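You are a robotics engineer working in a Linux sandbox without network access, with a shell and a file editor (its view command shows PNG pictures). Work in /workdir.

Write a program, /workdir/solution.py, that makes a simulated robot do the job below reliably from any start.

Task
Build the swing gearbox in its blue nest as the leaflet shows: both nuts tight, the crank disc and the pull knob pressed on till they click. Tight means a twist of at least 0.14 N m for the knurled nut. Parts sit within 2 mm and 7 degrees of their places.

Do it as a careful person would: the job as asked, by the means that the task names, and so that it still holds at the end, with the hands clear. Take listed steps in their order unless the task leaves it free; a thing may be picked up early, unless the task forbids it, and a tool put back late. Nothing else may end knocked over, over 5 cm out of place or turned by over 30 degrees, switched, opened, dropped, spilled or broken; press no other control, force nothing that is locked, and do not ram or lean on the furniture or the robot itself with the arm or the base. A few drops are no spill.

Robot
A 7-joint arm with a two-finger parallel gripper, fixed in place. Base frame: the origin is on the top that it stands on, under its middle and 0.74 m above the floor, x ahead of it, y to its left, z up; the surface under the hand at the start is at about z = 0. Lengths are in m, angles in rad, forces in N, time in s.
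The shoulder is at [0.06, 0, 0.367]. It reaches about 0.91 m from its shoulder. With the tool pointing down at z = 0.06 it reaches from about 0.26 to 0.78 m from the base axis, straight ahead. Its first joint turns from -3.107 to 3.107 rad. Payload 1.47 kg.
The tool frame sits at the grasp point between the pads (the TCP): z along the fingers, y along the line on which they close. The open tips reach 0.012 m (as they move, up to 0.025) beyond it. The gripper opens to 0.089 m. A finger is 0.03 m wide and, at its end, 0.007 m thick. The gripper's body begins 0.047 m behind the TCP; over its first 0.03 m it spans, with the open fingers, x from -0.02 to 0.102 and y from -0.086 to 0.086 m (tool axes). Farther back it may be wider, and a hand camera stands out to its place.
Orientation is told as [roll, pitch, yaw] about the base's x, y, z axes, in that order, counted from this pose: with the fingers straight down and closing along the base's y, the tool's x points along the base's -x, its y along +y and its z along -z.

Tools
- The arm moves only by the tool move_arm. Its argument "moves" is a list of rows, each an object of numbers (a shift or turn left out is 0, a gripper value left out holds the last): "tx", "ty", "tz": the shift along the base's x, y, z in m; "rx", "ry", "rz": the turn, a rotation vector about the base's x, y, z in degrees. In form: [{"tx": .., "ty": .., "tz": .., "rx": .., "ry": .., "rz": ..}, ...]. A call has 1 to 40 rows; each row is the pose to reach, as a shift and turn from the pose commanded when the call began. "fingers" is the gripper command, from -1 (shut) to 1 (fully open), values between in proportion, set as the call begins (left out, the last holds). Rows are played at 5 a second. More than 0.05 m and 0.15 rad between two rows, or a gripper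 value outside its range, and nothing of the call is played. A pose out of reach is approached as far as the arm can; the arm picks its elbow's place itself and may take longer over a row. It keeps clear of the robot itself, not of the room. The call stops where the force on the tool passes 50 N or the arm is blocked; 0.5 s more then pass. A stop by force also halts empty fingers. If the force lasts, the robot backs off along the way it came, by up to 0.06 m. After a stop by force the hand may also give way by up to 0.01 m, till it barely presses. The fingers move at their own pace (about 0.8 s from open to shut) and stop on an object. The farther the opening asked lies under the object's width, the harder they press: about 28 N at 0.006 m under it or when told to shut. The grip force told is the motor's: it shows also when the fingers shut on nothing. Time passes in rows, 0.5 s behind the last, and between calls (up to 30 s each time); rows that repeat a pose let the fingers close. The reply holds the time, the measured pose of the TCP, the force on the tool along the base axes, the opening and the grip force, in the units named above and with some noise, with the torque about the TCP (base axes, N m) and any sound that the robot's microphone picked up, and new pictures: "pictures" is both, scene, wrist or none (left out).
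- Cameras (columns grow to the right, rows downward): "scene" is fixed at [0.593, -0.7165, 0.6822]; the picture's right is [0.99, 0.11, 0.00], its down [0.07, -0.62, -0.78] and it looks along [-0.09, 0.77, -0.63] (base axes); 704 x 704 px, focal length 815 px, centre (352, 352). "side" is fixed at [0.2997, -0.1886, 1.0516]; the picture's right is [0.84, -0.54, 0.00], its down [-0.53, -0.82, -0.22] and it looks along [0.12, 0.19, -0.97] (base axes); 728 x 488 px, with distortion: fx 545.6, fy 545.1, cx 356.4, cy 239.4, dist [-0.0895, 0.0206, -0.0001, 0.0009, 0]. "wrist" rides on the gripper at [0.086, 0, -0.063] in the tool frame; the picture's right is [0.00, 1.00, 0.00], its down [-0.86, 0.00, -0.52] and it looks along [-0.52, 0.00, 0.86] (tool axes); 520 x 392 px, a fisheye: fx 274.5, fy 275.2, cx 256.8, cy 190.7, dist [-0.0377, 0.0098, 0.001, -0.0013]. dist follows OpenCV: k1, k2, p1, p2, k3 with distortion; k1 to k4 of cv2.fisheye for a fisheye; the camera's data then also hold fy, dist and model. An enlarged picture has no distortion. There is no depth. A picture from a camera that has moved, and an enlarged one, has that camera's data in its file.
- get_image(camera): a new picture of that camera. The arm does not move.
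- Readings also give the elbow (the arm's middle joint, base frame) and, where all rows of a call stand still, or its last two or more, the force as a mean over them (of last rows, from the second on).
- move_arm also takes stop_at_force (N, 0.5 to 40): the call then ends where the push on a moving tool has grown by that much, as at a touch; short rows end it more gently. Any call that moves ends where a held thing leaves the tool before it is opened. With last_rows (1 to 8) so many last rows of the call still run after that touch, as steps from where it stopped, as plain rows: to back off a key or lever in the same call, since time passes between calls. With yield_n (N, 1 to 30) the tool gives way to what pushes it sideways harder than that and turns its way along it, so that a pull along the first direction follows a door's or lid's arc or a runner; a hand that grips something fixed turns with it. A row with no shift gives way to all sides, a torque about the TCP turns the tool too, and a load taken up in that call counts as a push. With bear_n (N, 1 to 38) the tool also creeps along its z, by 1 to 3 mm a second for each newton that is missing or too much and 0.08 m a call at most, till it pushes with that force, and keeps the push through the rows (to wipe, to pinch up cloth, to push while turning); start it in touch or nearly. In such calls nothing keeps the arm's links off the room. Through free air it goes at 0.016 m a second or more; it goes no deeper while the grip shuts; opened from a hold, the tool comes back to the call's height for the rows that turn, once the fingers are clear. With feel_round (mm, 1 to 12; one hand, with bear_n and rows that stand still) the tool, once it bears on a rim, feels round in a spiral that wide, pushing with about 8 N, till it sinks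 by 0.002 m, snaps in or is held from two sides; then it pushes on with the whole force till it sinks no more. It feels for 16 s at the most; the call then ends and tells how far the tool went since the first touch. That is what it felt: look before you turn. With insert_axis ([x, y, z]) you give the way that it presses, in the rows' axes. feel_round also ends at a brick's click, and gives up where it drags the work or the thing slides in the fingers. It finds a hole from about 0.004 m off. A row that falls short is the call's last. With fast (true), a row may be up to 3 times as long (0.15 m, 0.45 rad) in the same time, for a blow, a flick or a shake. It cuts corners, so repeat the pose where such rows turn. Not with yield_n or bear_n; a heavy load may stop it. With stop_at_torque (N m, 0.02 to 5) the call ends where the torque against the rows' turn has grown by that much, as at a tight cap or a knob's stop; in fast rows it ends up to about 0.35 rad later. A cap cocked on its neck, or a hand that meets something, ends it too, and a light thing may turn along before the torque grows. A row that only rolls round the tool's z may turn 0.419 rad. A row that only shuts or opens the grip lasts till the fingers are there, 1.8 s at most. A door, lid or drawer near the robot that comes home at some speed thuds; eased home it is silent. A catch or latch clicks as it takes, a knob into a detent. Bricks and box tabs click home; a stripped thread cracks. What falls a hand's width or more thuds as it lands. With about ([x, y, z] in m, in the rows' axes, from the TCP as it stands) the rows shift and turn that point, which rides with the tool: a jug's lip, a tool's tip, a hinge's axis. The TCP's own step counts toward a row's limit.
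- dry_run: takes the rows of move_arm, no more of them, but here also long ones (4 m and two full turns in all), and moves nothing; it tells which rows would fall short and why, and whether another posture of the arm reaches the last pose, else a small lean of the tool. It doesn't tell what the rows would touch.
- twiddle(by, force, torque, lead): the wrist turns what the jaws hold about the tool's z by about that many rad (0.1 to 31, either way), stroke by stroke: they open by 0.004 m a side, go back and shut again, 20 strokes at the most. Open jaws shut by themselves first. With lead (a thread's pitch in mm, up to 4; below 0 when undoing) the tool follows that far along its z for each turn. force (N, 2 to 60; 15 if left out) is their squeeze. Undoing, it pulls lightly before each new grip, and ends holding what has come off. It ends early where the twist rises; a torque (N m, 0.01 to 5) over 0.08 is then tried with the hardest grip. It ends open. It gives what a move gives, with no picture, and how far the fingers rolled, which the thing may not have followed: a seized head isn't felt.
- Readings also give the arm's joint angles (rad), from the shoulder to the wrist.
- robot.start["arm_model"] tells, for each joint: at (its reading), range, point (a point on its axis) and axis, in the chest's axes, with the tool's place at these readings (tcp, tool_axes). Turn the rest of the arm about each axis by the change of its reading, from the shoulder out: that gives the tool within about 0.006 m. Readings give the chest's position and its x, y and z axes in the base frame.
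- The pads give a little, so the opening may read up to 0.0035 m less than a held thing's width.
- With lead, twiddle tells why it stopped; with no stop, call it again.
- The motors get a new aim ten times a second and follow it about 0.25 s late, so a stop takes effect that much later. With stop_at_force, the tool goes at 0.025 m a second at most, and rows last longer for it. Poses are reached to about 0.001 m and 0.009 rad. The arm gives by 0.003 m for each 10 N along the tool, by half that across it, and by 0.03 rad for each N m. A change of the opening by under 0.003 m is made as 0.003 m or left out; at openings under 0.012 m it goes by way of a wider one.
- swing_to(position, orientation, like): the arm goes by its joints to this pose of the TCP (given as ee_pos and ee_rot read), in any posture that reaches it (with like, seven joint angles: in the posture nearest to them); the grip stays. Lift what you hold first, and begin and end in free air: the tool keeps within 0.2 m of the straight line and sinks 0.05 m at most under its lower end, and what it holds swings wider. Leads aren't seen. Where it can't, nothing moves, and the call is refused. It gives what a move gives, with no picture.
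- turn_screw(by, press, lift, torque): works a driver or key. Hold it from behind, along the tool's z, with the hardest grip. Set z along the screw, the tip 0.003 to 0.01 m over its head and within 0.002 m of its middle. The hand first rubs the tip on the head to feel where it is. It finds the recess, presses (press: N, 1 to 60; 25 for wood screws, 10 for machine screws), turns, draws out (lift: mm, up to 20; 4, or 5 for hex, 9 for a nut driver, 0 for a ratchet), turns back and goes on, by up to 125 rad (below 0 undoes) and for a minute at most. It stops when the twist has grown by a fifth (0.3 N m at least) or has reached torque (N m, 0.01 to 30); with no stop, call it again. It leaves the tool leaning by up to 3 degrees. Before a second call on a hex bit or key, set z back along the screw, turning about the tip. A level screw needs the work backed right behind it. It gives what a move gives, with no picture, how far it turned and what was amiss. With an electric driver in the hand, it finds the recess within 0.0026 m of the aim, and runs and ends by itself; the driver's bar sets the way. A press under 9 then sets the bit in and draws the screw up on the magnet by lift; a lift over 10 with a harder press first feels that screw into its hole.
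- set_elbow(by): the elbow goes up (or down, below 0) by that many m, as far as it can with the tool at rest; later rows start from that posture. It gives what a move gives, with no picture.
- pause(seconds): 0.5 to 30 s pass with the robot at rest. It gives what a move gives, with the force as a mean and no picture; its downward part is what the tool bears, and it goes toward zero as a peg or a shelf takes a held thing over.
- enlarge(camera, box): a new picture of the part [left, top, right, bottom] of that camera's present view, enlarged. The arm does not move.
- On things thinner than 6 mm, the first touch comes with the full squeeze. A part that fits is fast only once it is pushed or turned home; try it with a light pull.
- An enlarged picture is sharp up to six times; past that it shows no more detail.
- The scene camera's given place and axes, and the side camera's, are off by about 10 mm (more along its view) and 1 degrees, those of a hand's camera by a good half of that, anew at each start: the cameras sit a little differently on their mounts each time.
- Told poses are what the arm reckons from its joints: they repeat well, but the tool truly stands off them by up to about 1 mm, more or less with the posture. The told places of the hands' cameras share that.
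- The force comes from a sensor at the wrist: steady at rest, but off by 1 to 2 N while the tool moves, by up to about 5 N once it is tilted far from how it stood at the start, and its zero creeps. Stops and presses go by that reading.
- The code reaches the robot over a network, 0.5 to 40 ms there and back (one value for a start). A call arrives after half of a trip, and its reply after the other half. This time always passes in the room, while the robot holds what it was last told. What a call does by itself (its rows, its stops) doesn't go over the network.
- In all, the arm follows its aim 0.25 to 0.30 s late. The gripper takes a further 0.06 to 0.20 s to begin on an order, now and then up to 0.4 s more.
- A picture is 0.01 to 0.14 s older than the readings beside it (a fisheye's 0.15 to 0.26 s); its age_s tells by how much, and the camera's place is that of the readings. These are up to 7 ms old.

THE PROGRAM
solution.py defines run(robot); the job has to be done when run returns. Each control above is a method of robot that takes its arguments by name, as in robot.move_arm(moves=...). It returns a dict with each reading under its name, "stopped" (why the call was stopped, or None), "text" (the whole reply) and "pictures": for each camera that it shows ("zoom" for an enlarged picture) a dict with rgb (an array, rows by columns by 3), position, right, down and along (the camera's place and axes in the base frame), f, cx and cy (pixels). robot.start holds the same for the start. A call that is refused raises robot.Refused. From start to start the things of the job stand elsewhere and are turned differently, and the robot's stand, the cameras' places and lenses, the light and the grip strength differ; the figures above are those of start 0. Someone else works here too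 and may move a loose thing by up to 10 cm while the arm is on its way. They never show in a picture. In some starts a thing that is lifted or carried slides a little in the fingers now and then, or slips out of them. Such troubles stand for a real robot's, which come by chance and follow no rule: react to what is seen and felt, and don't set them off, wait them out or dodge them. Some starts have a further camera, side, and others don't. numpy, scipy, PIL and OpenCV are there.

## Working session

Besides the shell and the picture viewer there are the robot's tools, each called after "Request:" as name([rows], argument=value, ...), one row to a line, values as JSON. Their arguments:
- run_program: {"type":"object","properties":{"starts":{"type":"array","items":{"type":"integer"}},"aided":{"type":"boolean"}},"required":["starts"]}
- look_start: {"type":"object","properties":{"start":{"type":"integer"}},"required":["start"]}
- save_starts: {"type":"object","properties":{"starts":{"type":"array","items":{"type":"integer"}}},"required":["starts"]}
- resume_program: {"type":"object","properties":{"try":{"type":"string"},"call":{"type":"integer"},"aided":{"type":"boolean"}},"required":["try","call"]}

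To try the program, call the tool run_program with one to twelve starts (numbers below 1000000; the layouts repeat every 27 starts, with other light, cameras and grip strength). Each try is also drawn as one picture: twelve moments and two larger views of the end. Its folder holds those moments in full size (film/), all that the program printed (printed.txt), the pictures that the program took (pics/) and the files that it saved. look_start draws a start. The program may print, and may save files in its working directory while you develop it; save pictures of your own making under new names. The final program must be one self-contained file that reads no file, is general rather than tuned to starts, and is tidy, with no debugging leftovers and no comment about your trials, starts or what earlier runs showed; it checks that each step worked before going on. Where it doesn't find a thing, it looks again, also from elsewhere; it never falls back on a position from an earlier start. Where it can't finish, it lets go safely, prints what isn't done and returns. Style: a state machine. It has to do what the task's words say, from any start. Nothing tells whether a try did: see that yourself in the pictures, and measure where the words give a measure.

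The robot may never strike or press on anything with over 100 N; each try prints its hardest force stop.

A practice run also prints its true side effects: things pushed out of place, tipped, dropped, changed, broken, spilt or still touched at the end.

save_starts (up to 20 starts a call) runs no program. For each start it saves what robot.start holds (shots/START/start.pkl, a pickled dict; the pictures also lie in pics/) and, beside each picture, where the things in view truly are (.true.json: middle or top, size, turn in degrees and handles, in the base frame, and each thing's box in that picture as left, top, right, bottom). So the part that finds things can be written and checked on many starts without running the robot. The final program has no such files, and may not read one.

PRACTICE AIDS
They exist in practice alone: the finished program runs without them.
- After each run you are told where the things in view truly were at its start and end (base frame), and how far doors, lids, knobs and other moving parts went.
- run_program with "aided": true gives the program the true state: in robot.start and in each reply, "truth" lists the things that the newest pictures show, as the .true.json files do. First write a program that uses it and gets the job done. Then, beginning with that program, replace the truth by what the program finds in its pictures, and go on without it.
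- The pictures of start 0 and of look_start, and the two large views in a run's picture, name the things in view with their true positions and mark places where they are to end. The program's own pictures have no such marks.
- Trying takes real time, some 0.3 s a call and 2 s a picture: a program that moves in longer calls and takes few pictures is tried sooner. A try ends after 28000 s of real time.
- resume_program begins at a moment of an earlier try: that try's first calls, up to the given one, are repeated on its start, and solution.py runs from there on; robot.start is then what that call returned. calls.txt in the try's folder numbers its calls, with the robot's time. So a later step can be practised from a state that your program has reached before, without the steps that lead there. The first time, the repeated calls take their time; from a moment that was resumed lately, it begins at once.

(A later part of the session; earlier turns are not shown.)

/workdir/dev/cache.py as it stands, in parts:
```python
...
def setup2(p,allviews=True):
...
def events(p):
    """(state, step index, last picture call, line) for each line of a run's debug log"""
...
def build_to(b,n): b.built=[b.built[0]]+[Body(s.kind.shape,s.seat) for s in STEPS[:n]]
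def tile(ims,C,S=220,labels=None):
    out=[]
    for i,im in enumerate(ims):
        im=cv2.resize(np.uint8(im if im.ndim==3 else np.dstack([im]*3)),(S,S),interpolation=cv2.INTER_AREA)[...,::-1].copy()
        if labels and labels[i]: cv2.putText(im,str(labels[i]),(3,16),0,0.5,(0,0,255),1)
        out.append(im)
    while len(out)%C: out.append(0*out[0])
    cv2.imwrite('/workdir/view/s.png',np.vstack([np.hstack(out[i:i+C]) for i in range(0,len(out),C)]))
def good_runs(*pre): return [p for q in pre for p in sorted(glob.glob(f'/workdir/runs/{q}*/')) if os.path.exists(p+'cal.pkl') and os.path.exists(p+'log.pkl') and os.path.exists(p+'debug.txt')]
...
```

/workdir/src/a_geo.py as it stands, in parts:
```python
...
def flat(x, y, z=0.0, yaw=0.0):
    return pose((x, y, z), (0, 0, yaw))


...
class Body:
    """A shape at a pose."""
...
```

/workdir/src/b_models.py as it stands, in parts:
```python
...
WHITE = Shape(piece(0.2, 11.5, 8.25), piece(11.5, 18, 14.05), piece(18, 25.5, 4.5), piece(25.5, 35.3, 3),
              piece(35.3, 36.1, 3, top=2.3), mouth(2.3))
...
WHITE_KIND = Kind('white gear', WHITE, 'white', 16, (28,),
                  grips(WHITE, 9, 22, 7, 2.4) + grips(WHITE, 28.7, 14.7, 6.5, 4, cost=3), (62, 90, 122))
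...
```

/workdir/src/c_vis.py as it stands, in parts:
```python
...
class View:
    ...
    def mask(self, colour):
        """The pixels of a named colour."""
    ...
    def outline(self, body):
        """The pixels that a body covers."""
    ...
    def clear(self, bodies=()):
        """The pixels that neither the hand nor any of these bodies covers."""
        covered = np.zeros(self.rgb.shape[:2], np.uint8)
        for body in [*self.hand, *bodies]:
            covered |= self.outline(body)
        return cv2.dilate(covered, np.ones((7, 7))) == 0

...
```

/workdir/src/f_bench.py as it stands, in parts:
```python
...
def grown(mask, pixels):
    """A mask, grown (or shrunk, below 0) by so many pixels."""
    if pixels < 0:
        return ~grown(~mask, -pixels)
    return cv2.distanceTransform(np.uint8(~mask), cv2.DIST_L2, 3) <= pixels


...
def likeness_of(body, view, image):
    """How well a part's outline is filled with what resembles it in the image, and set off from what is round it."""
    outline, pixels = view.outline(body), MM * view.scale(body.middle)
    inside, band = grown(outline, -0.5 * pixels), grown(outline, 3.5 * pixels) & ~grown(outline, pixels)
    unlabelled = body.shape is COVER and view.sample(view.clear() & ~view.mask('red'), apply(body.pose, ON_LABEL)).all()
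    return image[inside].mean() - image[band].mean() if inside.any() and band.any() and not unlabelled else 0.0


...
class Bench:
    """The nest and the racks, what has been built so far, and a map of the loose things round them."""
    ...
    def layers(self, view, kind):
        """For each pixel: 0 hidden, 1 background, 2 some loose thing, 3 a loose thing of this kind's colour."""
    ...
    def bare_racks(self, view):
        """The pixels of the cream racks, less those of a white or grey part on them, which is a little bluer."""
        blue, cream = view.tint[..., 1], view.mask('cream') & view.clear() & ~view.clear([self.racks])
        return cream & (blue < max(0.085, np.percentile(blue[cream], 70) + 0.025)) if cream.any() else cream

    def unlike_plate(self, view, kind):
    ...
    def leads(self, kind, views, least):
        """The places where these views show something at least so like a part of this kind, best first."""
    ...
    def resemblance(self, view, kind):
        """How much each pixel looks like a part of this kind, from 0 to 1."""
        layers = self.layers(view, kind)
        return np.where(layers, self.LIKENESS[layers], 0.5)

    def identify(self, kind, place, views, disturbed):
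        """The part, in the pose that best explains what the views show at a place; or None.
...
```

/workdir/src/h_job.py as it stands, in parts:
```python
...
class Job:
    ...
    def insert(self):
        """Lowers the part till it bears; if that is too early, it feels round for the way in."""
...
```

```bash
cd /workdir && cat src/h_job.py
```

```text
# ---------------------------------------------------------------- the job

class Job:
    """The state machine. Each state is a method that gives the next state, or raises Trouble."""

    PATIENCE = 20                               # so many troubles are borne in one step

    def __init__(self, robot):
        self.robot = robot
        self.arm = Arm(robot)
        self.eyes = Eyes(robot, self.arm)
        self.bench = self.planner = None
        self.steps = list(STEPS)                # what is still to be done
        self.troubles = 0
        self.overview = []                      # the first wide views of the bench
        self.leads, self.dismissed = [], []     # places to look at for the part, and those that were in vain
        self.emptied = []                       # places that parts have been taken from
        self.tried = []                         # grips that have failed in this step
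        self.lookouts = []                      # points to take wide views of when the leads run out
        self.place, self.views = None, []       # where the part was last seen, and the views of it
        self.approaches = 0                     # how often the hand has been brought near it since
        self.part = self.grip = self.way = self.goal = self.centred = None
        self.height = self.misturn = 0.0        # how high above its seat the part was last seen, and how far turned
        self.placed = False                     # whether the part has been left at its seat
        self.fastened = False                   # whether the twist on a nut has risen

    @property
    def step(self):
        return self.steps[0]

    @property
    def kind(self):
        return self.step.kind

    def run(self):
        state, endings = self.start, {self.give_up: self.lower, self.lower: self.finish, self.finish: None}
        while state:
            debug('STATE', state.__name__)
            try:
                state = state()
            except (Trouble, self.robot.Refused, ValueError) as trouble:
                print(f'{state.__name__}: {trouble}')
                debug('TROUBLE', trouble)
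                self.troubles += 1
                state = endings.get(state, self.unless_hopeless(self.recover))
        if self.steps:
            print('Not done:', ', '.join(step.kind.name for step in self.steps))
        else:
            print('The gearbox is built.')

    def unless_hopeless(self, state):
        return state if self.troubles < self.PATIENCE else self.give_up

    # -- getting to know the bench

    def start(self):
        arm = self.arm
        arm.line(shifted(arm.aimed, Z * max(0.0, arm.floor + 0.03 - arm.tool[2, 3])), opening=FULL_OPENING)
        self.place = find_nest(self.eyes.first.values())
        return self.search_nest if self.place is None else self.survey

    def search_nest(self):
        """Looks for the nest from high over the middle of the mat, each time from another side."""
        scene = self.eyes.first['scene']
        mat = scene.ground(np.argwhere(scene.mask('mat'))[::50, ::-1])
        self.eyes.go_and_see(np.median(mat, 0), 0.42, (10, 20), apply(SPINS[self.troubles * 10 % 36], X))
        self.place = find_nest([self.eyes.picture(camera) for camera in self.eyes.first])
        if self.place is None:
            raise Trouble('the nest was not seen')
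        return self.survey

    def survey(self):
        """Measures the nest and its plate, the leaflet behind them, and how the hand's camera sits."""
        arm, eyes, nest = self.arm, self.eyes, self.place
        wide, close = [], []
        for side in sorted((nest[:3, 1], -nest[:3, 1]), key=lambda side: side @ arm.tool[:3, 0]):
            eyes.go_and_see(nest[:3, 3], 0.39, (10, 20), side)
            wide.append(eyes.picture())
            nest = find_nest(wide[-1:])
            if nest is None:
                raise Trouble('the nest was not where it had seemed to be')
            close.append(eyes.close_up(nest[:3, 3], 0.115))
        eyes.trim_by_fingers([eyes.lens, *wide])
        eyes.retrim(eyes.trim, close)
        nudges = np.array([pose(apply(spin, 5 * MM * X)) for spin in SPINS[::9]])
        nest = fit_best(NEST, nest @ nudges, close, (3 * MM, 3 * MM, MM), (0, 0, 2 * DEG))[0].pose
        self.fence_off(wide, nest)

        eyes.go_and_see(apply(nest, PLATE_TOP * MM * Z), 0.18, (30,))
        close.append(eyes.close_up(apply(nest, PLATE_TOP * MM * Z), 0.1))
        eyes.trim_by_fingers([eyes.lens, *wide, close[-1]])
        eyes.retrim(eyes.trim, close)
        nest = eyes.trim_by_nest(close, [fit_best(NEST, nest @ nudges, [view], np.array([4, 4, 3]) * MM,
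                                                  np.array([0.6, 0.6, 2]) * DEG)[0].pose for view in close])
        eyes.retrim(eyes.trim, wide)
        plate, support = fit_best(PLATE, nest @ SPINS[::18], close, np.array([0.7, 0.7, 0.2]) * MM, (0, 0, 0.6 * DEG),
                                  [Body(NEST, nest)])
        if support < 0.42:
            raise Trouble('the plate was not seen in the nest')
        nest = min(nest @ SPINS[::18], key=lambda T: twist_between(T, plate.pose))
        debug('survey', round(support, 2), nest[:3, 3], yaw_of(nest) / DEG, apply(inverse(nest), plate.pose[:3, 3]) / MM, eyes.trim[:3, 3] / MM)
        self.fence_off(wide, nest)
        self.bench = Bench(nest, plate.pose, arm.furniture)
        self.planner, self.overview = Planner(arm, self.bench), wide
        for view in wide:
            self.bench.note(view)
        return self.begin_step

    def fence_off(self, views, nest):
        """Finds the leaflet, on either long side of the nest; from then on the hand may go low."""
        for spin in SPINS[::18]:
            leaflet = find_leaflet(views, nest @ spin)
            if leaflet is not None:
                self.arm.furniture = [Body(LEAFLET.shape, leaflet @ LEAFLET.pose), Body(LEAFLET_BACK, leaflet),
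                                      Body(WALLS, nest @ spin)]
                self.arm.work, self.arm.floor = [Body(WORKSPACE, shifted(nest, 0.05 * Z))], Arm.CLUTTER
                return
        raise Trouble('the leaflet was not seen')

    def keep_above(self, part):
        """From now on, free air over the gearbox begins above this part."""
        space = self.arm.work[0].pose
        self.arm.work = [Body(WORKSPACE, shifted(space, Z * max(0.0, part.points[:, 2].max() - space[2, 3])))]

    # -- finding a part

    def begin_step(self):
        if not self.steps:
            return self.finish
        debug('STEP', self.kind.name)
        self.troubles, self.tried, self.placed, self.fastened = 0, [], False, False
        plate = self.bench.assembly()[0]
        leads = [lead for lead in self.bench.leads(self.kind, self.overview, 0.45)
                 if plate.distance(lead[:3, 3]) > 3 * MM and apart(lead, self.emptied)]
        return self.seek(leads[:1], (leads + [self.bench.plate])[0][:3, 3])

    def seek(self, leads, near):
        """Sets out the search: these leads, then wide views of a point, of the nest and of all round it."""
        nest = self.bench.nest.pose
        ring = [apply(nest, (x, y, 0)) for x, y in [(0.3, 0.05), (0.3, -0.2), (0, -0.25), (-0.3, -0.2), (-0.3, 0.05)]]
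        self.leads, self.dismissed = leads, []
        self.lookouts = [(near * [1, 1, 0], None), (nest[:3, 3], nest[:3, 1]), (nest[:3, 3], -nest[:3, 1]),
                         *[(point, None) for point in ring]]
        return self.find

    def look_round(self):
        """Takes the next wide view, for new leads; the more has gone wrong, the fainter they may be."""
        if not self.lookouts:
            self.troubles += 3
            raise Trouble(f'the {self.kind.name} was not found')
        point, facing = self.lookouts.pop(0)
        if self.eyes.try_to_see(point, 0.33, (10, 20), facing):
            close, wide = self.eyes.close_up(point, 0.11), self.eyes.picture()
            self.bench.note(wide)
            for view in (close, wide):
                leads = self.bench.leads(self.kind, [view], 0.45 if self.troubles < 4 else 0.3)
                self.leads += [lead for lead in leads if apart(lead, self.dismissed + self.leads)][:2]
        return self.find

    def find(self):
        """Looks closely at the next lead; from three sides if the part may have fallen against something."""
        if not self.leads:
            return self.look_round
        kind, lead = self.kind, self.leads.pop(0)
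        self.dismissed.append(lead)
        centre = apply(lead, kind.face * MM * Z)
        cramped = min(body.distance(centre) for body in self.bench.fixtures()) < kind.shape.radius
        sides = SPINS[::12, :3, 0] if self.troubles > (0 if cramped else 2) else [None]
        self.views = [self.eyes.close_up(centre, 0.055 + 0.6 * kind.shape.radius)
                      for side in sides if self.eyes.try_to_see(centre, 0.19, (5, 12), side)]
        places = self.bench.leads(kind, self.views[:1], 0.3)[:3] if self.views else []
        for self.place in sorted(places, key=lambda place: gap_between(place, lead)):
            self.part, self.approaches = self.bench.identify(kind, self.place, self.views, self.troubles > 0), 0
            if self.part is not None:
                self.bench.note(self.views[0], self.part)
                self.arm.floor = max(Arm.CLUTTER, self.part.points[:, 2].max() + 3 * MM)
                return self.approach
        return self.find

    # -- taking it

    def approach(self):
        """Brings the open hand near the part, and measures the part again from there."""
        arm, kind = self.arm, self.kind
        pickings = (self.planner.pickings(self.step, self.part, self.tried, [self.bench])
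                    or self.planner.pickings(self.step, self.part, self.tried, []))
        for self.grip, self.way in pickings[:20]:
            arm.open_to(self.grip.width + Planner.SLACK)
            if arm.travel(self.way.before, self.way.q):
                break
        else:
            raise Trouble(f'there is no way to take the {kind.name}')
        debug('grip', self.grip.width, round(self.grip.pitch / DEG), round(self.grip.cost, 2), round(self.way.cost, 2), self.way.q)
        self.views.append(self.eyes.close_up(self.part.middle, kind.shape.radius + 0.015))
        self.part = self.bench.identify(kind, self.place, self.views, self.troubles > 0)
        if self.part is None:
            raise Trouble(f'the {kind.name} is no longer where it was')
        self.goal = min(self.part.pose @ kind.symmetry @ self.grip.tool, key=lambda T: twist_between(T, self.way.goal))
        as_planned = gap_between(self.goal, self.way.goal) < 3.5 * MM and twist_between(self.goal, self.way.goal) < 6 * DEG
        self.approaches += 1
        return self.grasp if as_planned or self.approaches > 2 else self.approach

    def grasp(self):
        """Goes down round the part, pinches it and lifts it."""
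        arm, width = self.arm, self.grip.width
        goal = shifted(self.goal, Z * max(0.0, 0.7 * MM - room([self.goal], width, [], 0.0)[0]))
        self.tried.append(self.grip)
        arm.line(shifted(goal, self.way.before[:3, 3] - self.way.goal[:3, 3]))
        arm.feel_to(goal, 1.5 * MM)
        if gap_between(arm.tool, goal) > 2.5 * MM:
            raise Trouble(f'the fingers did not get down round the {self.kind.name}')
        if not arm.pinch(width):
            raise Trouble(f'the fingers did not close on the {self.kind.name}')
        held = inverse(arm.tool) @ self.part.pose
        arm.load = Body(self.kind.shape, shifted(held, -Y * apply(held, self.grip.middle)[1]))
        self.emptied.append(self.place)
        arm.rise()
        arm.clicked = False
        self.tried.pop()
        return self.carry

    def carry(self):
        """Brings the part over its seat, or goes on to put it down for a better grip."""
        self.check_hold()
        self.way = self.arm.take(self.seatings())
        return self.set_down if self.way is None else self.aim

    def check_hold(self):
        if self.arm.dropped():
            raise Trouble(f'the {self.kind.name} slipped out of the fingers')

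    def seatings(self):
        ways = self.planner.seatings(self.step, inverse(self.arm.load.pose), self.grip.width)
        return [way for way in ways if way.index == 0 or not self.kind.keyed]

    def measure_load(self):
        """Measures how the part lies in the fingers; gives it where it now is."""
        arm = self.arm
        self.check_hold()
        expected = Body(arm.load.shape, arm.tool @ arm.load.pose)
        view = self.eyes.close_up(expected.middle, expected.shape.radius + 0.01)
        self.check_hold()
        expected = Body(arm.load.shape, arm.tool @ arm.load.pose)
        trials = [(*fit_body(expected, [view], np.array(shift) * MM, np.array(turn) * DEG, axes=arm.tool[:3, :3]), handicap)
                  for shift, turn, handicap in [((0.6, 0.3, 0.8), (0.15, 0.8, 1), 0), ((2, 0.3, 4), (0.15, 7, 1), 0.1)]]
        held = by_pin(max(trials, key=lambda trial: trial[1] - trial[2])[0], view)
        debug('held', [(round(t[1], 2), np.round(apply(inverse(arm.tool), t[0].middle) / MM - arm.load.middle / MM, 1), np.round(arm.tool[:3, :3].T @ turn_between(expected.pose, t[0].pose) / DEG, 1)) for t in trials])
        arm.load = Body(held.shape, inverse(arm.tool) @ held.pose)
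        return held

    def set_down(self):
        """Puts the part down on a free spot, to take it anew."""
        self.troubles += 1
        self.put_down()
        return self.unless_hopeless(self.seek([self.place], self.place[:3, 3]))

    def put_down(self):
        arm = self.arm
        self.measure_load()
        way = arm.take(self.planner.set_downs(self.kind, arm.load, self.grip.width))
        if way is None:
            raise Trouble(f'there is no free spot for the {self.kind.name}')
        self.check_hold()
        arm.feel_to(shifted(way.goal, 6 * MM * Z), 0.0)
        arm.feel_to(shifted(way.goal, -4 * MM * Z), 6 * MM, 2 * MM)
        self.place = flat(*apply(arm.tool, arm.load.middle)[:2])
        self.let_go(-arm.tool[:3, 2])

    def let_go(self, direction=Z):
        self.arm.release()
        self.arm.rise(direction)

    # -- seating it

    def landing(self):
        """Where the part comes to rest before it is fastened."""
        return shifted(self.bench.plate @ self.step.seat, self.step.landing * MM * Z)

    def sight(self, blocker):
        centre = apply(self.bench.plate, 0.025 * Z)
        view = self.eyes.close_up(centre, 0.085)
        return view, *self.bench.sight(view, [blocker])

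    def aim(self):
        """Measures the held part and its seat with the one camera, and lines them up."""
        arm = self.arm
        held = self.measure_load()
        ways = [way for way in self.seatings() if twist_between(way.goal, arm.tool) < 22 * DEG
                and abs(way.q[4] - arm.q[4]) < 1]
        if not ways:
            raise Trouble(f'the {self.kind.name} lies askew in the fingers')
        self.way = min(ways, key=lambda way: way.cost + 0.05 * twist_between(way.goal, arm.tool) / DEG)
        on_plate = inverse(self.bench.plate) @ self.way.goal
        _, plate, nest = self.sight(held)
        self.goal, self.centred = plate @ on_plate, nest @ on_plate
        arm.line(arm.cleared([self.goal], Z, arm.opening, arm.load)[0])
        return self.insert

    def insert(self):
        """Lowers the part till it bears; if that is too early, it feels round for the way in."""
        arm, step, goal = self.arm, self.step, self.goal
        self.check_hold()
        entry = shifted(goal, (step.entry - step.landing + 2.5) * MM * Z)
        if gap_between(arm.aimed, entry) > 6 * MM and arm.feel_to(entry, 0.0):
            raise Trouble(f'the {self.kind.name} met something above its place')
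        if step.centring and not arm.feel_to(shifted(goal, 5 * MM * Z), 0.0, 2 * MM, (3.5, 10)):
            goal = self.centred
            arm.line(shifted(goal, 5 * MM * Z), stop_at_force=10)
        arm.feel_to(shifted(goal, -4 * MM * Z), 5 * MM, 2 * MM, (3.5, 10))
        if not self.is_down(goal):
            arm.stay(3, bear_n=8, feel_round=3, insert_axis=[0, 0, -1])
            if not self.is_down(goal):
                raise Trouble(f'the {self.kind.name} did not go into its place')
        self.keep_above(Body(self.kind.shape, self.landing()))
        if step.fastening == 'screw':
            return self.tighten
        self.placed = True
        self.let_go()
        return self.check

    def is_down(self, goal):
        """Whether the held part is as low as it is with the tool at the goal; it may have slid in the fingers."""
        self.check_hold()
        debug('height', round((self.arm.tool[2, 3] - goal[2, 3]) / MM, 1), np.round((self.arm.tool[:2, 3] - goal[:2, 3]) / MM, 1))
        return (self.arm.tool[2, 3] - goal[2, 3] < self.step.slack * MM
                or self.measure_load().pose[2, 3] - self.landing()[2, 3] < (self.step.slack - 0.5) * MM)

    def tighten(self):
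        """Runs the nut down its stud till the twist has risen.

        The arm creeps as it rolls to and fro, so it often starts afresh; near its own body, after each stroke.
        """
        arm, square, rolled = self.arm, self.arm.tool, 0.0
        turn = Planner.STROKE if np.linalg.norm((square[:3, 3] - SHOULDER)[:2]) < 0.22 else 4 * Planner.STROKE
        travel = np.clip((square @ arm.load.pose)[2, 3] - self.landing()[2, 3], -self.step.landing * MM, 0.0)
        travel += self.step.landing * MM
        arm.load, self.placed = None, True
        while True:
            reply = arm.read(self.robot.twiddle(by=turn, force=15, torque=TORQUE, lead=THREAD_PITCH))
            self.fastened, rolled = 'torque' in str(reply['stopped']), rolled + turn
            arm.open_to(self.grip.width + 8 * MM)
            arm.rise()
            if reply['stopped'] or rolled > 20 * np.pi or not arm.travel(self.way.before, self.way.q):
                return self.check
            arm.feel_to(shifted(square, -Z * min(travel, rolled / (2 * np.pi) * THREAD_PITCH * MM)), 1.5 * MM)

    def regrip(self):
        """Takes hold of a part in its place: a nut that is not tight, or the disc if its pin points amiss."""
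        arm, width = self.arm, self.grip.width
        self.troubles += 2
        arm.open_to(width + 8 * MM)
        self.way = arm.take(self.planner.seatings(self.step, self.grip.tool, width))
        if self.way is None or not self.sits():
            return self.check
        goal = shifted(self.way.goal, self.part.pose[:3, 3] - self.landing()[:3, 3])
        arm.feel_to(goal, 1.5 * MM)
        if gap_between(arm.tool, goal) > 2 * MM or not arm.pinch(width):
            self.let_go()
            return self.check
        arm.load = Body(self.kind.shape, inverse(goal) @ self.part.pose)
        return self.tighten if self.step.fastening == 'screw' else self.true_up

    def true_up(self):
        """Turns the held disc, gently, till its pin points as on the leaflet."""
        self.arm.line(turned(self.arm.aimed, -self.misturn * Z, self.part.middle), stop_at_torque=0.15)
        self.let_go()
        return self.check

    def press(self):
        """Presses the cap on from above, ever harder till it clicks. The fingers straddle a crank pin."""
        arm, kind = self.arm, self.kind
        opening, spins = (11 * MM, SPINS[::18]) if kind.keyed else (0.0, SPINS)
        height = kind.shape.pieces[kind.shape.pieces[:, 4] > 5 * MM, 7].max()
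        arm.open_to(opening)
        arm.rise()
        way = arm.take(self.planner.pressings(self.part, height, opening, spins))
        if way is None:
            raise Trouble(f'there is no way to press on the {kind.name}')
        arm.feel_to(shifted(way.goal, -4 * MM * Z), 6 * MM, 2 * MM)
        for force in (12, 24, 38, 38):
            if not arm.clicked:
                arm.stay(10, bear_n=force, insert_axis=[0, 0, -1])
        arm.line(way.before)
        arm.open_to(self.grip.width + 8 * MM)
        self.troubles = 0 if arm.clicked else self.troubles + 5
        return self.check

    def sits(self):
        """Whether the part is seen in its place."""
        step, kind, bench = self.step, self.kind, self.bench
        try:
            view, plate, _ = self.sight(Body(kind.shape, bench.plate @ step.seat))
        except Trouble:
            return False
        seat = plate @ step.seat
        part, support = fit_body(Body(kind.shape, seat), [view], np.array([0.4, 0.4, 2]) * MM, [1.5 * DEG] * 3,
                                 bench.assembly(plate))
        self.part = by_pin(part, view)
        off = self.part.pose[:3, 3] - seat[:3, 3]
        tilt = angle_between(self.part.pose[:3, 2], seat[:3, 2])
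        likeness = likeness_of(self.part, view, bench.resemblance(view, kind))
        debug('check', round(support, 2), round(likeness, 2), np.round(off / MM, 1), round(tilt / DEG, 1), self.fastened)
        self.height, self.misturn = off[2], yaw_of(inverse(seat) @ self.part.pose)
        debug('misturn', round(self.misturn / DEG, 1))
        return (support > max(0.35, 0.9 - likeness) and np.linalg.norm(off[:2]) < 2 * MM and tilt < 6.5 * DEG
                and self.height < (step.landing + min(step.slack - 0.4, 2.5)) * MM)

    def sits_seen_from(self, side):
        self.arm.open_to(0.06)
        return self.eyes.try_to_see(self.landing()[:3, 3], 0.12 + self.arm.floor, (30, 38), side) and self.sits()

    def check(self):
        """Looks whether the part sits in its place; in doubt, also from other sides."""
        step, kind, bench = self.step, self.kind, self.bench
        if not (self.sits() or any(self.sits_seen_from(bench.plate[:3, :3] @ side) for side in (Y, X, -X))):
            self.placed = False
            raise Trouble(f'the {kind.name} does not sit in its place')
        self.arm.floor = Arm.CLUTTER
        self.keep_above(self.part)
        if step.fastening == 'press' and not self.arm.clicked:
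            return self.unless_hopeless(self.press)
        if step.fastening == 'screw' and not (self.fastened and self.height < 1.5 * MM):
            return self.unless_hopeless(self.regrip)
        if kind is DISC_KIND and abs(self.misturn) > 3.5 * DEG + 0.5 * DEG * self.troubles:
            return self.unless_hopeless(self.regrip)
        bench.built.append(Body(kind.shape, step.seat))
        self.steps.pop(0)
        return self.begin_step

    # -- ending, well or badly

    def recover(self):
        """Gets the hand into free air, and goes on with what it holds or looks for the part again."""
        arm = self.arm
        if self.bench is None:
            return self.search_nest
        if arm.holds():
            arm.rise()
            return self.carry if self.troubles % 3 else self.set_down
        near = apply(arm.tool, fingertip(arm.opening) * Z)
        self.placed |= arm.load is not None and np.linalg.norm((arm.tool @ arm.load.pose - self.landing())[:2, 3]) < 0.01
        arm.floor = Arm.HEAP
        self.let_go()
        return self.check if self.placed else self.seek([], near)

    def give_up(self):
        """Puts whatever is held down on a free spot."""
        if self.arm.holds():
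            self.arm.rise()
            self.put_down()
        return self.finish

    def lower(self):
        """Lowers whatever is held just where it is, till it bears on something."""
        if self.arm.holds():
            self.arm.feel_to(shifted(self.arm.aimed, -Z * self.arm.aimed[2, 3]), np.inf)
        return self.finish

    def finish(self):
        """Takes the hand away."""
        self.let_go()
        self.arm.line(shifted(self.arm.aimed, 0.06 * Z))
        self.arm.open_to(FULL_OPENING)


def run(robot):
    Job(robot).run()
```

```bash
cd /workdir && cat dev/t_cov.py dev/t_cream.py dev/cache.py
```

```text
from dev.cache import *
import dev.off as O
O.debug=lambda *a:None
for r in ('333','345','350'):
    p=R('026_start'+r); j,V=setup2(p); b=j.bench; build_to(b,4); on=False; looks=[]; extra=[]
    for state,done,call,line in events(p):
        if line.startswith('DROP cover'): on=True
        if on and re.match(r'#\d+ (enlarge|get_im)',line):
            (looks if state=='look_round' else extra if state=='extra' or (r=='333' and state=='find') else []).append(call)
    print(r,[[len([l for l in b.leads(COVER_KIND,[V(c)],t) if gap_between(l,b.plate)<0.07]) for t in (0.45,0.3)] for c in looks[:4]])
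    vs=[V(c) for c in extra[:3]]; t=[t for t in vs[0].truth if 'cover' in t['name']][0]
    for pl in b.leads(COVER_KIND,vs[:1],0.3)[:1]:
        part=b.identify(COVER_KIND,pl,vs,True); print('  ',t['centre'],t['tilt'],t['yaw'],part and (np.round(part.middle,3).tolist(),round(COVER_KIND.tilt(part.pose)/DEG),round(yaw_of(part.pose)/DEG)))
O.debug=print
p=R('026_start345'); j,V=setup2(p); b=j.bench; build_to(b,3); vs=[V(246),V(250)]
b.identify(WHITE_KIND,b.leads(WHITE_KIND,vs[:1],0.3)[0],vs,False)
from dev.cache import *
import dev.off as O
O.debug=lambda *a:None
ims=[];labs=[]
for p in good_runs('01','02'):
    if int(p.split('start')[-1][:-1])%27 not in (16,18,21): continue
    j,V=setup2(p); build_to(j.bench,3); n=0
    for state,done,call,line in events(p):
        if line.startswith('identify white') and state=='approach' and n<1:
            v=V(call); n+=1; L=j.bench.layers(v,WHITE_KIND); ims+=[v.rgb,L*80]; labs+=[p[-4:],'']
            t=[t for t in v.truth if t['name']=='worm gear'][0]; b=Body(WHITE,flat(*t['centre'][:2],t['centre'][2]-0.018))
            o=v.outline(b); c=v.clear(); g=grown(o,-8)&c; s=v.outline(j.bench.racks)&~grown(o,10)&c
            print(p[-13:],line[19:34],'gear',np.percentile(v.tint[g][:,1],[10,50,90]),np.median(v.tint[g][:,0]).round(2),'strip',np.percentile(v.tint[s][:,1],[10,50,90]),np.median(v.tint[s][:,0]).round(2),'mat',v.mat-j.overview[0].mat)
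tile(ims[-12:],6,180,labs[-12:])
p=R('026_start340'); j,V=setup2(p); build_to(j.bench,1)
calls=[(c,l) for s,d,c,l in events(p) if l.startswith('identify black')]
c=calls[3][0]; cs=[i for i in range(c+1) if j.L[i][0]=='enlarge'][-3:]; vs=[V(i) for i in cs]
part=j.bench.identify(CRANK_KIND,j.bench.leads(CRANK_KIND,vs[:1],0.3)[0],vs,True); j.bench.note(vs[0],part); j.arm.floor=0.04
print(part.middle,CRANK_KIND.tilt(part.pose)/DEG,len(j.planner.pickings(STEPS[1],part,[],[j.bench])))
j.bench.gaps+=1; print([(g.width,round(g.pitch/DEG),round(w.cost)) for g,w in j.planner.pickings(STEPS[1],part,[],[j.bench])[:3]])
from dev.off import *
import os
KN={'steel worm':WORM_KIND,'crank gear':CRANK_KIND,'idler gear':IDLER_KIND,'worm gear':WHITE_KIND,'gearbox cover':COVER_KIND,'knurled nut':NUT_KIND,'pull knob':KNOB_KIND,'crank disc':DISC_KIND}
def setup(p):
    """job with bench, and views; calibration is cached"""
    f=p+'cal.pkl'
    if not os.path.exists(f):
        j,V=calibrated(p); pickle.dump((j.eyes.trim,j.nest.pose,j.plate.pose,j.arm.furniture[1].pose),open(f,'wb'))
    trim,nest,plate,leaf=pickle.load(open(f,'rb'))
    L=loadp(p); j=Job(Replay(L)); j.eyes.retrim(trim,[j.eyes.lens]); V=views(L,j.eyes)
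    j.arm.furniture=[Body(LEAFLET.shape,leaf@LEAFLET.pose),Body(LEAFLET_BACK,leaf),Body(WALLS,nest)]; j.arm.work,j.arm.floor=[Body(WORKSPACE,nest)],Arm.CLUTTER
    j.bench=Bench(nest,plate,j.arm.furniture); j.overview=[V[0],V[2]]; j.L=L
    return j,V
def setup2(p,allviews=True):
    trim,nest,plate,leaf=pickle.load(open(p+'cal.pkl','rb'))
    L=loadp(p); j=Job(Replay(L)); j.eyes.retrim(trim,[j.eyes.lens])
    j.arm.furniture=[Body(LEAFLET.shape,leaf@LEAFLET.pose),Body(LEAFLET_BACK,leaf),Body(WALLS,nest)]; j.arm.work,j.arm.floor=[Body(WORKSPACE,nest)],Arm.CLUTTER
    j.bench=Bench(nest,plate,j.arm.furniture); j.L=L; j.planner=Planner(j.arm,j.bench)
    def V(i):
        j.arm.read(next(r for n,k,r in L[i::-1] if 'ee_pos' in r)); n,k,r=L[i]
        v=j.eyes.on_hand(View(next(iter(r['pictures'].values())),j.eyes.lens.mat)); v.truth=r.get('truth'); return v
    j.overview=[V(i) for i in [i for i,(n,k,r) in enumerate(L) if n=='get_image'][:2]]
    for v in j.overview: j.bench.note(v)
    return j,V
def R(s): return sorted(glob.glob(f'/workdir/runs/{s}/'))[-1]
import re
def events(p):
    """(state, step index, last picture call, line) for each line of a run's debug log"""
    call=None; state=None; done=-1
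    for line in open(p+'debug.txt'):
        m=re.match(r'  #(\d+) (enlarge|get_image)',line)
        if m: call=int(m[1])
        if line.startswith('STATE'): state=line.split()[1]
        if line.startswith('STEP'): done+=1
        if line.startswith('EXTRA'): state='extra'
        yield state,done,call,line.strip()
def build_to(b,n): b.built=[b.built[0]]+[Body(s.kind.shape,s.seat) for s in STEPS[:n]]
def tile(ims,C,S=220,labels=None):
    out=[]
    for i,im in enumerate(ims):
        im=cv2.resize(np.uint8(im if im.ndim==3 else np.dstack([im]*3)),(S,S),interpolation=cv2.INTER_AREA)[...,::-1].copy()
        if labels and labels[i]: cv2.putText(im,str(labels[i]),(3,16),0,0.5,(0,0,255),1)
        out.append(im)
    while len(out)%C: out.append(0*out[0])
    cv2.imwrite('/workdir/view/s.png',np.vstack([np.hstack(out[i:i+C]) for i in range(0,len(out),C)]))
def good_runs(*pre): return [p for q in pre for p in sorted(glob.glob(f'/workdir/runs/{q}*/')) if os.path.exists(p+'cal.pkl') and os.path.exists(p+'log.pkl') and os.path.exists(p+'debug.txt')]
def route(a,s,e): return next(filter(a.passable,a.routes(s,e)),None)
```

```bash
cd /workdir && cat > dev/t_w.py <<'E'
from dev.cache import *
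import dev.off as O
p=R('026_start345'); j,V=setup2(p); b=j.bench; build_to(b,3); vs=[V(246),V(250)]
ims=[]
for v in vs:
    L=b.layers(v,WHITE_KIND); ims+=[v.rgb,L*80,np.clip((v.tint[...,1]+0.05)*1200,0,255),np.clip((v.tint[...,0]+0.05)*600,0,255)]
    t=[t for t in v.truth if t['name']=='worm gear'][0]; print(t['centre'],t['tilt'])
    body=Body(WHITE,flat(*t['centre'][:2],t['centre'][2]-0.018))
    o=v.outline(body); c=v.clear(); g=grown(o,-8)&c; s=v.outline(j.bench.racks)&~grown(o,10)&c
    print('gear',np.percentile(v.tint[g],[10,50,90],axis=0).T.round(3).tolist(),'strip',np.percentile(v.tint[s],[10,50,90],axis=0).T.round(3).tolist())
    print(likeness_of(body,v,b.resemblance(v,WHITE_KIND)))
tile(ims,4,260)
b.identify(WHITE_KIND,b.leads(WHITE_KIND,vs[:1],0.3)[0],vs,False)
E
./py -m dev.t_w; sed -n 1,120p src/c_vis.py
```

```text
[0.377, 0.109, 0.024] 0
gear [[0.529, 0.533, 0.536], [0.118, 0.142, 0.147], [0.223, 0.55, 0.618]] strip [[0.546, 0.552, 0.555], [0.077, 0.084, 0.091], [0.473, 0.56, 0.639]]
0.89319694
[0.377, 0.109, 0.024] 0
gear [[0.406, 0.453, 0.457], [0.055, 0.112, 0.129], [-0.235, 0.219, 0.504]] strip [[0.408, 0.473, 0.477], [-0.006, 0.062, 0.072], [-0.292, 0.424, 0.572]]
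0.41121715


# ---------------------------------------------------------------- pictures

@dataclass
class Patch:
    """A patch of colour: its place (x along its length), size, pixels, and how much mat lies round it."""
    pose: np.ndarray
    length: float
    width: float
    area: np.ndarray
    on_mat: float


class View:
    """One picture, its camera, and its colours as they compare with the bench's mat."""

    def __init__(self, picture, mat=None):
        self.rgb = picture['rgb']
        self.size = np.array(self.rgb.shape[1::-1])
        self.told = self.eye = frame(picture['right'], picture['down'], picture['along'], picture['position'])
        self.focal = np.array([picture['f'], picture.get('fy', picture['f'])])
        self.centre = np.array([picture['cx'], picture['cy']])
        self.fisheye, self.dist = picture.get('model') == 'fisheye', picture.get('dist', (0, 0))
        self.hand = []
        self.smooth = cv2.GaussianBlur(self.rgb.astype(np.float32), (0, 0), 0.9)
        red, green, blue = np.moveaxis(np.log(self.smooth + 6), -1, 0)
        tint = np.dstack([red - green, blue - green, green])
        greenish = (red - green < -0.3) & (blue < green) & (green > 3.4)
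        self.mat = np.median(tint[greenish], 0) if greenish.mean() > 0.02 or mat is None else mat
        self.tint = tint - self.mat

    def bend(self, r):
        """The distance from the picture's centre, over the focal length, for a ray of slope r."""
        r = np.arctan(r) if self.fisheye else r
        return r * (1 + self.dist[0] * r ** 2 + self.dist[1] * r ** 4)

    def pixels(self, points):
        """The pixels of points given in the camera's frame."""
        slope = points[..., :2] / np.maximum(points[..., 2:], 1e-4)
        r = np.linalg.norm(slope, axis=-1, keepdims=True) + 1e-12
        return self.centre + self.focal * slope * self.bend(r) / r

    def project(self, points):
        return self.pixels(apply(inverse(self.eye), points))

    def ground(self, pixels, height=0.0):
        """Where the rays of these pixels meet a level plane."""
        bent = (np.asarray(pixels, float) - self.centre) / self.focal
        radius = np.linalg.norm(bent, axis=-1, keepdims=True) + 1e-12
        slopes = np.tan(np.linspace(0, 1.4 if self.fisheye else 1.1, 400))
        slope = bent / radius * np.interp(radius, self.bend(slopes), slopes)
        rays = np.concatenate([slope, np.ones_like(radius)], -1) @ self.eye[:3, :3].T
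        return self.eye[:3, 3] + rays * (height - self.eye[2, 3]) / np.minimum(rays[..., 2:], -1e-3)

    def inside(self, pixels, border=2):
        return np.all((pixels > border) & (pixels < self.size - 1 - border), -1)

    def scale(self, point):
        """Pixels to the metre at a point."""
        return self.focal[0] / max(apply(inverse(self.eye), point)[2], 0.01)

    def hidden(self, points, bodies):
        hidden = np.zeros(len(points), bool)
        for body in bodies + self.hand:
            T = inverse(body.pose)
            slack = 0.8 * MM if any(body is hand for hand in self.hand) else -0.2 * MM
            hidden |= body.shape.hides(apply(T, points), apply(T, self.eye[:3, 3]), slack)
        return hidden

    def mask(self, colour):
        """The pixels of a named colour."""
        red, blue, light = np.moveaxis(self.tint, -1, 0)
        neutral = (red > 0.27) & (red < 0.85) & (blue > -0.12) & (blue < 0.42)
        if colour == 'mat':
            return (red < np.where(light < -0.7, 0.16, 0.27)) & (np.abs(blue - 0.3 * red) < 0.17)
        if colour == 'blue':
            return (blue > 0.45) & (red < 0.45)
        if colour == 'red':
            return (red > 0.95) & (blue > -0.3)
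        if colour == 'yellow':
            return blue < -0.35
        if colour == 'black':
            return (neutral & (light < -0.2)) | ((np.abs(red - 0.2) < 0.1) & (light < -0.7))
        if colour == 'cream':
            return (red > 0.2) & (red < 0.75) & (blue > -0.2) & (blue < 0.12)
        if colour == 'white':
            return neutral & (light > -0.2)
        return neutral

    def silhouette(self, mask):
        """The view with no other edges than those of a mask."""
        view = copy.copy(self)
        view.smooth = cv2.GaussianBlur(np.dstack([np.float32(mask) * 100] * 3), (0, 0), 1.5)
        return view

    def outline(self, body):
        """The pixels that a body covers."""
        mask = np.zeros(self.rgb.shape[:2], np.uint8)
        T, border = inverse(self.eye) @ body.pose, np.float32([(0, 0), (1, 0), (1, 1), (0, 1)] * self.size)
        for hull in body.shape.hulls:
            points = apply(T, hull)
            points = points[points[:, 2] > 0.01]
            if len(points) > 2:
                area, shown = cv2.intersectConvexConvex(cv2.convexHull(np.float32(self.pixels(points))), border)
                if area > 0:
                    cv2.fillConvexPoly(mask, np.int32(shown * 8), 1, shift=3)
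        return mask > 0

    def clear(self, bodies=()):
        """The pixels that neither the hand nor any of these bodies covers."""
        covered = np.zeros(self.rgb.shape[:2], np.uint8)
        for body in [*self.hand, *bodies]:
            covered |= self.outline(body)
        return cv2.dilate(covered, np.ones((7, 7))) == 0

    def sample(self, image, points):
        """An image's values at the pixels of some points; 0 outside the picture."""
        pixels = self.project(points)
        column, row = np.moveaxis(np.clip(np.rint(pixels), 0, self.size - 1).astype(int), -1, 0)
```

View /workdir/view/s.png

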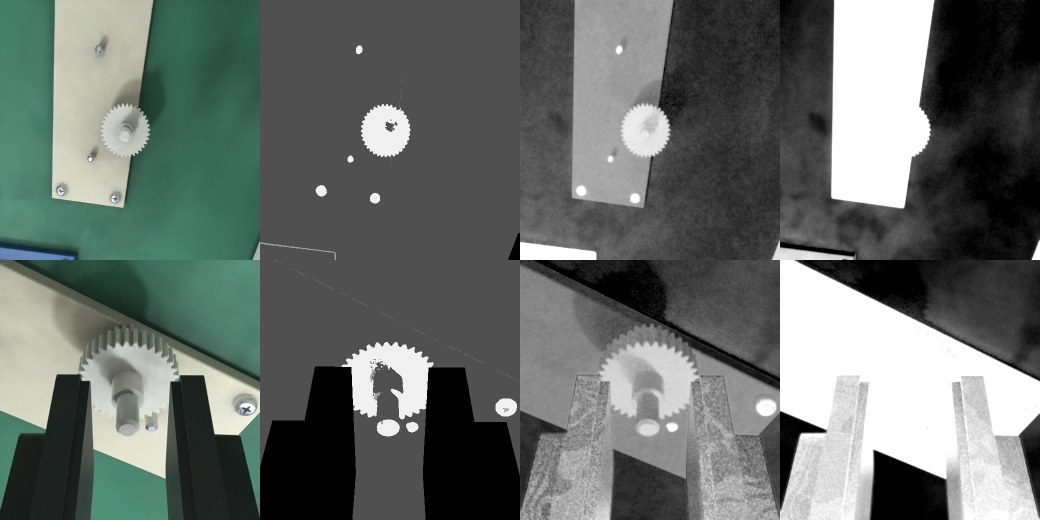

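```bash
cd /workdir && cat > dev/t_w2.py <<'E'
from dev.cache import *
import dev.off as O
O.debug=lambda *a:None
def make(k,floor,add):
    def bare(self,view):
        blue=view.tint[...,1]-k*np.minimum(view.tint[...,2]-0.5,0); cream=view.mask('cream') & view.clear() & ~view.clear([self.racks])
        return cream & (blue < max(floor, np.percentile(blue[cream], 70) + add)) if cream.any() else cream
    return bare
for p in good_runs('01','02'):
    if int(p.split('start')[-1][:-1])%27 not in (16,18,21): continue
    j,V=setup2(p); build_to(j.bench,3); n=0; b=j.bench
    for state,done,call,line in events(p):
        if line.startswith('identify white') and state=='approach' and n<1:
            v=V(call); n+=1
            t=[t for t in v.truth if t['name']=='worm gear'][0]; body=Body(WHITE,flat(*t['centre'][:2],t['centre'][2]-0.018))
            o=v.outline(body); c=v.clear(); s=grown(v.outline(b.racks),-6)&~grown(o,10)&c&v.mask('cream')
            out=[]
            for k in (0,0.05,0.09):
                Bench.bare_racks=make(k,0.085,0.025)
                im=b.resemblance(v,WHITE_KIND); out.append((round(float(likeness_of(body,v,im)),2),round(float(im[s].mean()),3)))
            print(p[-13:],line[19:34],out,np.polyfit(v.tint[s][:,2],v.tint[s][:,1],1).round(3))
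E
./py -m dev.t_w2
```

```text
023_start126/  [[0.53, 0.78], [(0.77, 0.0), (0.78, 0.0), (0.83, 0.001)] [0.08 0.04]
025_start313/  [[0.52, 0.96], [(0.94, 0.0), (0.97, 0.001), (0.97, 0.002)] [0.06 0.05]
026_start342/  [[0.58, 0.75], [(0.74, 0.0), (0.75, 0.0), (0.8, 0.0)] [0.09 0.03]
026_start345/  [[0.47, 0.31], [(0.41, 0.004), (0.51, 0.005), (0.64, 0.006)] [0.09 0.03]
```

```bash
cd /workdir && cat > /tmp/e.py <<'E'
import sys; sys.path.insert(0,'dev'); from sub import sub
sub('f_bench.py',[('''        """The pixels of the cream racks, less those of a white or grey part on them, which is a little bluer."""
        blue, cream = view.tint[..., 1], view.mask('cream') & view.clear() & ~view.clear([self.racks])
        return cream & (blue < max(0.085, np.percentile(blue[cream], 70) + 0.025)) if cream.any() else cream
''','''        """The pixels of the cream racks, less those of a white or grey part, which is bluer in the same shade."""
        blue = view.tint[..., 1] - 0.08 * view.tint[..., 2]
        cream = view.mask('cream') & view.clear() & ~view.clear([self.racks])
        return cream & (blue < max(0.045, np.percentile(blue[cream], 70) + 0.025)) if cream.any() else cream
''')])
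E
python /tmp/e.py; cat dev/t_reg.py; (time ./py -m dev.t_cov) 2>&1 | tail -12
```

```text
# replays every identify of some runs: python -m dev.t_reg PREFIX [disturbed]
from dev.cache import *
from multiprocessing import Pool
import re, dev.off as o
TN={k.name:n for n,k in KN.items()}
def one(p):
    j,V=setup2(p); b=j.bench; out=[]; call=None; state=None; views=[]; done=-1
    for line in open(p+'debug.txt'):
        m=re.match(r'  #(\d+) enlarge',line)
        if m: call=int(m[1])
        if line.startswith('STATE'): state=line.split()[1]
        if line.startswith('STEP'):
            if done>=0: b.built.append(Body(STEPS[done].kind.shape,STEPS[done].seat))
            done+=1
        if line.startswith('identify'):
            k=STEPS[done].kind
            if state=='find':
                if views and views[0][0]==call: continue
                views=[(call,V(call))]; leads=b.leads(k,[views[0][1]],0.3)
            else: views.append((call,V(call)))
            ts=[t for t in views[-1][1].truth if t['name']==TN[k.name]]
            if not leads or not ts: out.append(f'{p[-12:]} {call} {k.name} no lead/truth {len(leads)} {len(ts)}'); continue
            log=[]; o.debug=lambda *a:log.append(a)
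            body=b.identify(k,leads[0],[v for _,v in views],len(sys.argv)>2); a=log[-1]
            t=min(ts,key=lambda t:np.linalg.norm(t['centre']-a[6])); d=(a[6]-t['centre'])/MM
            flag='NONE' if body is None else 'BAD' if abs(a[7]-t['tilt'])>5 and k is not WORM_KIND or np.linalg.norm(d[:2])>3 else 'weak' if a[4]+a[5]<1.25 else ''
            out.append(f"{p[-12:]} {call} {k.name} v{len(views)} n{a[3]} s{a[4]:.2f} l{a[5]:.2f} t{a[7]}/{t['tilt']} d{d} {flag}")
    return out
if __name__=='__main__':
    with Pool(2) as P: res=sum(P.map(one,[p for p in runs(sys.argv[1]) if os.path.exists(p+'cal.pkl')]),[])
    print(len(res)); print('\n'.join(r for r in res if not r.endswith('] ')))
333 [[0, 1], [0, 1], [0, 1], [0, 1]]
   [0.271, -0.355, 0.038] 17 -34.0 ([0.269, -0.355, 0.038], 16, -34)
345 [[0, 1], [0, 1], [0, 1], [0, 1]]
   [0.454, -0.087, 0.04] 21 -20.0 ([0.453, -0.087, 0.04], 21, -20)
350 [[0, 1], [0, 1], [0, 1], [0, 1]]
   [0.524, 0.136, 0.04] 16 -133.0 None
identify white gear [[0.47, 0.62], [0.22, 0.45], [0.2, 0.44]] 58 0.47 0.62 [0.38 0.11 0.02] 0

real	0m31.955s
user	0m30.582s
sys	0m0.693s
```

```bash
cd /workdir && (time ./py -m dev.t_reg 023) 2>&1 | tail -20; (time ./py -m dev.t_reg 019) 2>&1 | tail -20
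```

```text
23_start132/ 26 steel worm v1 n2 s0.34 l0.61 t0/176 d[ 584.97 -259.05   -0.02] NONE
23_start132/ 33 steel worm v1 n2 s0.21 l0.33 t0/176 d[ 574.43 -299.38    0.58] NONE
23_start132/ 36 steel worm v1 n2 s0.40 l0.45 t0/176 d[ 592.06 -280.38   -0.27] NONE
23_start132/ 44 steel worm v1 n2 s0.14 l0.22 t0/176 d[404.75 -89.15   0.06] NONE
23_start132/ 51 steel worm v1 n2 s0.13 l0.23 t0/176 d[407.86 -91.57   0.11] NONE
23_start132/ 55 steel worm v1 n2 s0.18 l0.25 t0/176 d[203.96 187.54   0.  ] NONE
23_start132/ 59 steel worm v1 n2 s0.31 l0.39 t0/176 d[ 491.53 -223.27    0.17] NONE
23_start132/ 66 steel worm v1 n2 s0.32 l0.49 t0/176 d[ 580.48 -296.39    0.14] NONE
23_start132/ 76 steel worm v1 n2 s0.36 l0.48 t0/176 d[ 581.94 -294.89    0.55] NONE
23_start132/ 79 steel worm v1 n2 s0.34 l0.38 t0/176 d[ 482.54 -225.47    0.55] NONE
23_start132/ 86 steel worm v1 n2 s0.36 l0.54 t0/176 d[ 580.93 -293.95   -0.05] NONE
23_start132/ 89 steel worm v1 n2 s0.36 l0.38 t0/176 d[ 486.6  -229.36    0.32] NONE
23_start132/ 96 steel worm v1 n2 s0.31 l0.37 t0/176 d[ 488.05 -270.89    0.54] NONE
23_start132/ 99 steel worm v1 n2 s0.34 l0.37 t0/176 d[ 486.15 -228.5     0.41] NONE
23_start132/ 106 steel worm v1 n2 s0.25 l0.28 t0/176 d[190.61 182.25   0.03] NONE
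23_start134/ 19 steel worm v2 n2 s0.68 l0.57 t0/176 d[-2.54  0.78 -1.46] weak

real	1m1.925s
user	1m45.463s
sys	0m1.301s
191
019_start87/ 280 pull knob v2 n41 s0.43 l0.00 t0/180 d[ 25.13 -71.01   0.29] NONE
019_start87/ 286 pull knob v1 n4 s0.82 l1.00 t4/180 d[-0.75  0.67 -6.4 ] BAD
019_start87/ 301 pull knob no lead/truth 1 0
019_start87/ 305 pull knob no lead/truth 1 0
019_start92/ 42 steel worm v2 n2 s0.52 l0.66 t0/176 d[-0.09  0.94  0.4 ] weak
019_start92/ 74 steel worm v2 n2 s0.50 l0.74 t0/176 d[-0.63  0.09 -0.67] weak
019_start92/ 91 steel worm v2 n2 s0.52 l0.65 t0/176 d[-0.2   1.2   0.34] weak
019_start94/ 19 steel worm v2 n2 s0.68 l0.51 t0/176 d[-0.67 -1.94 -0.92] weak
19_start101/ 15 steel worm v1 n2 s0.38 l0.38 t0/176 d[ 47.47 -55.94  -0.  ] NONE
19_start101/ 19 steel worm v2 n2 s0.38 l0.00 t0/176 d[ 47.52 -56.     0.  ] NONE

real	0m39.608s
user	1m13.371s
sys	0m0.791s
```

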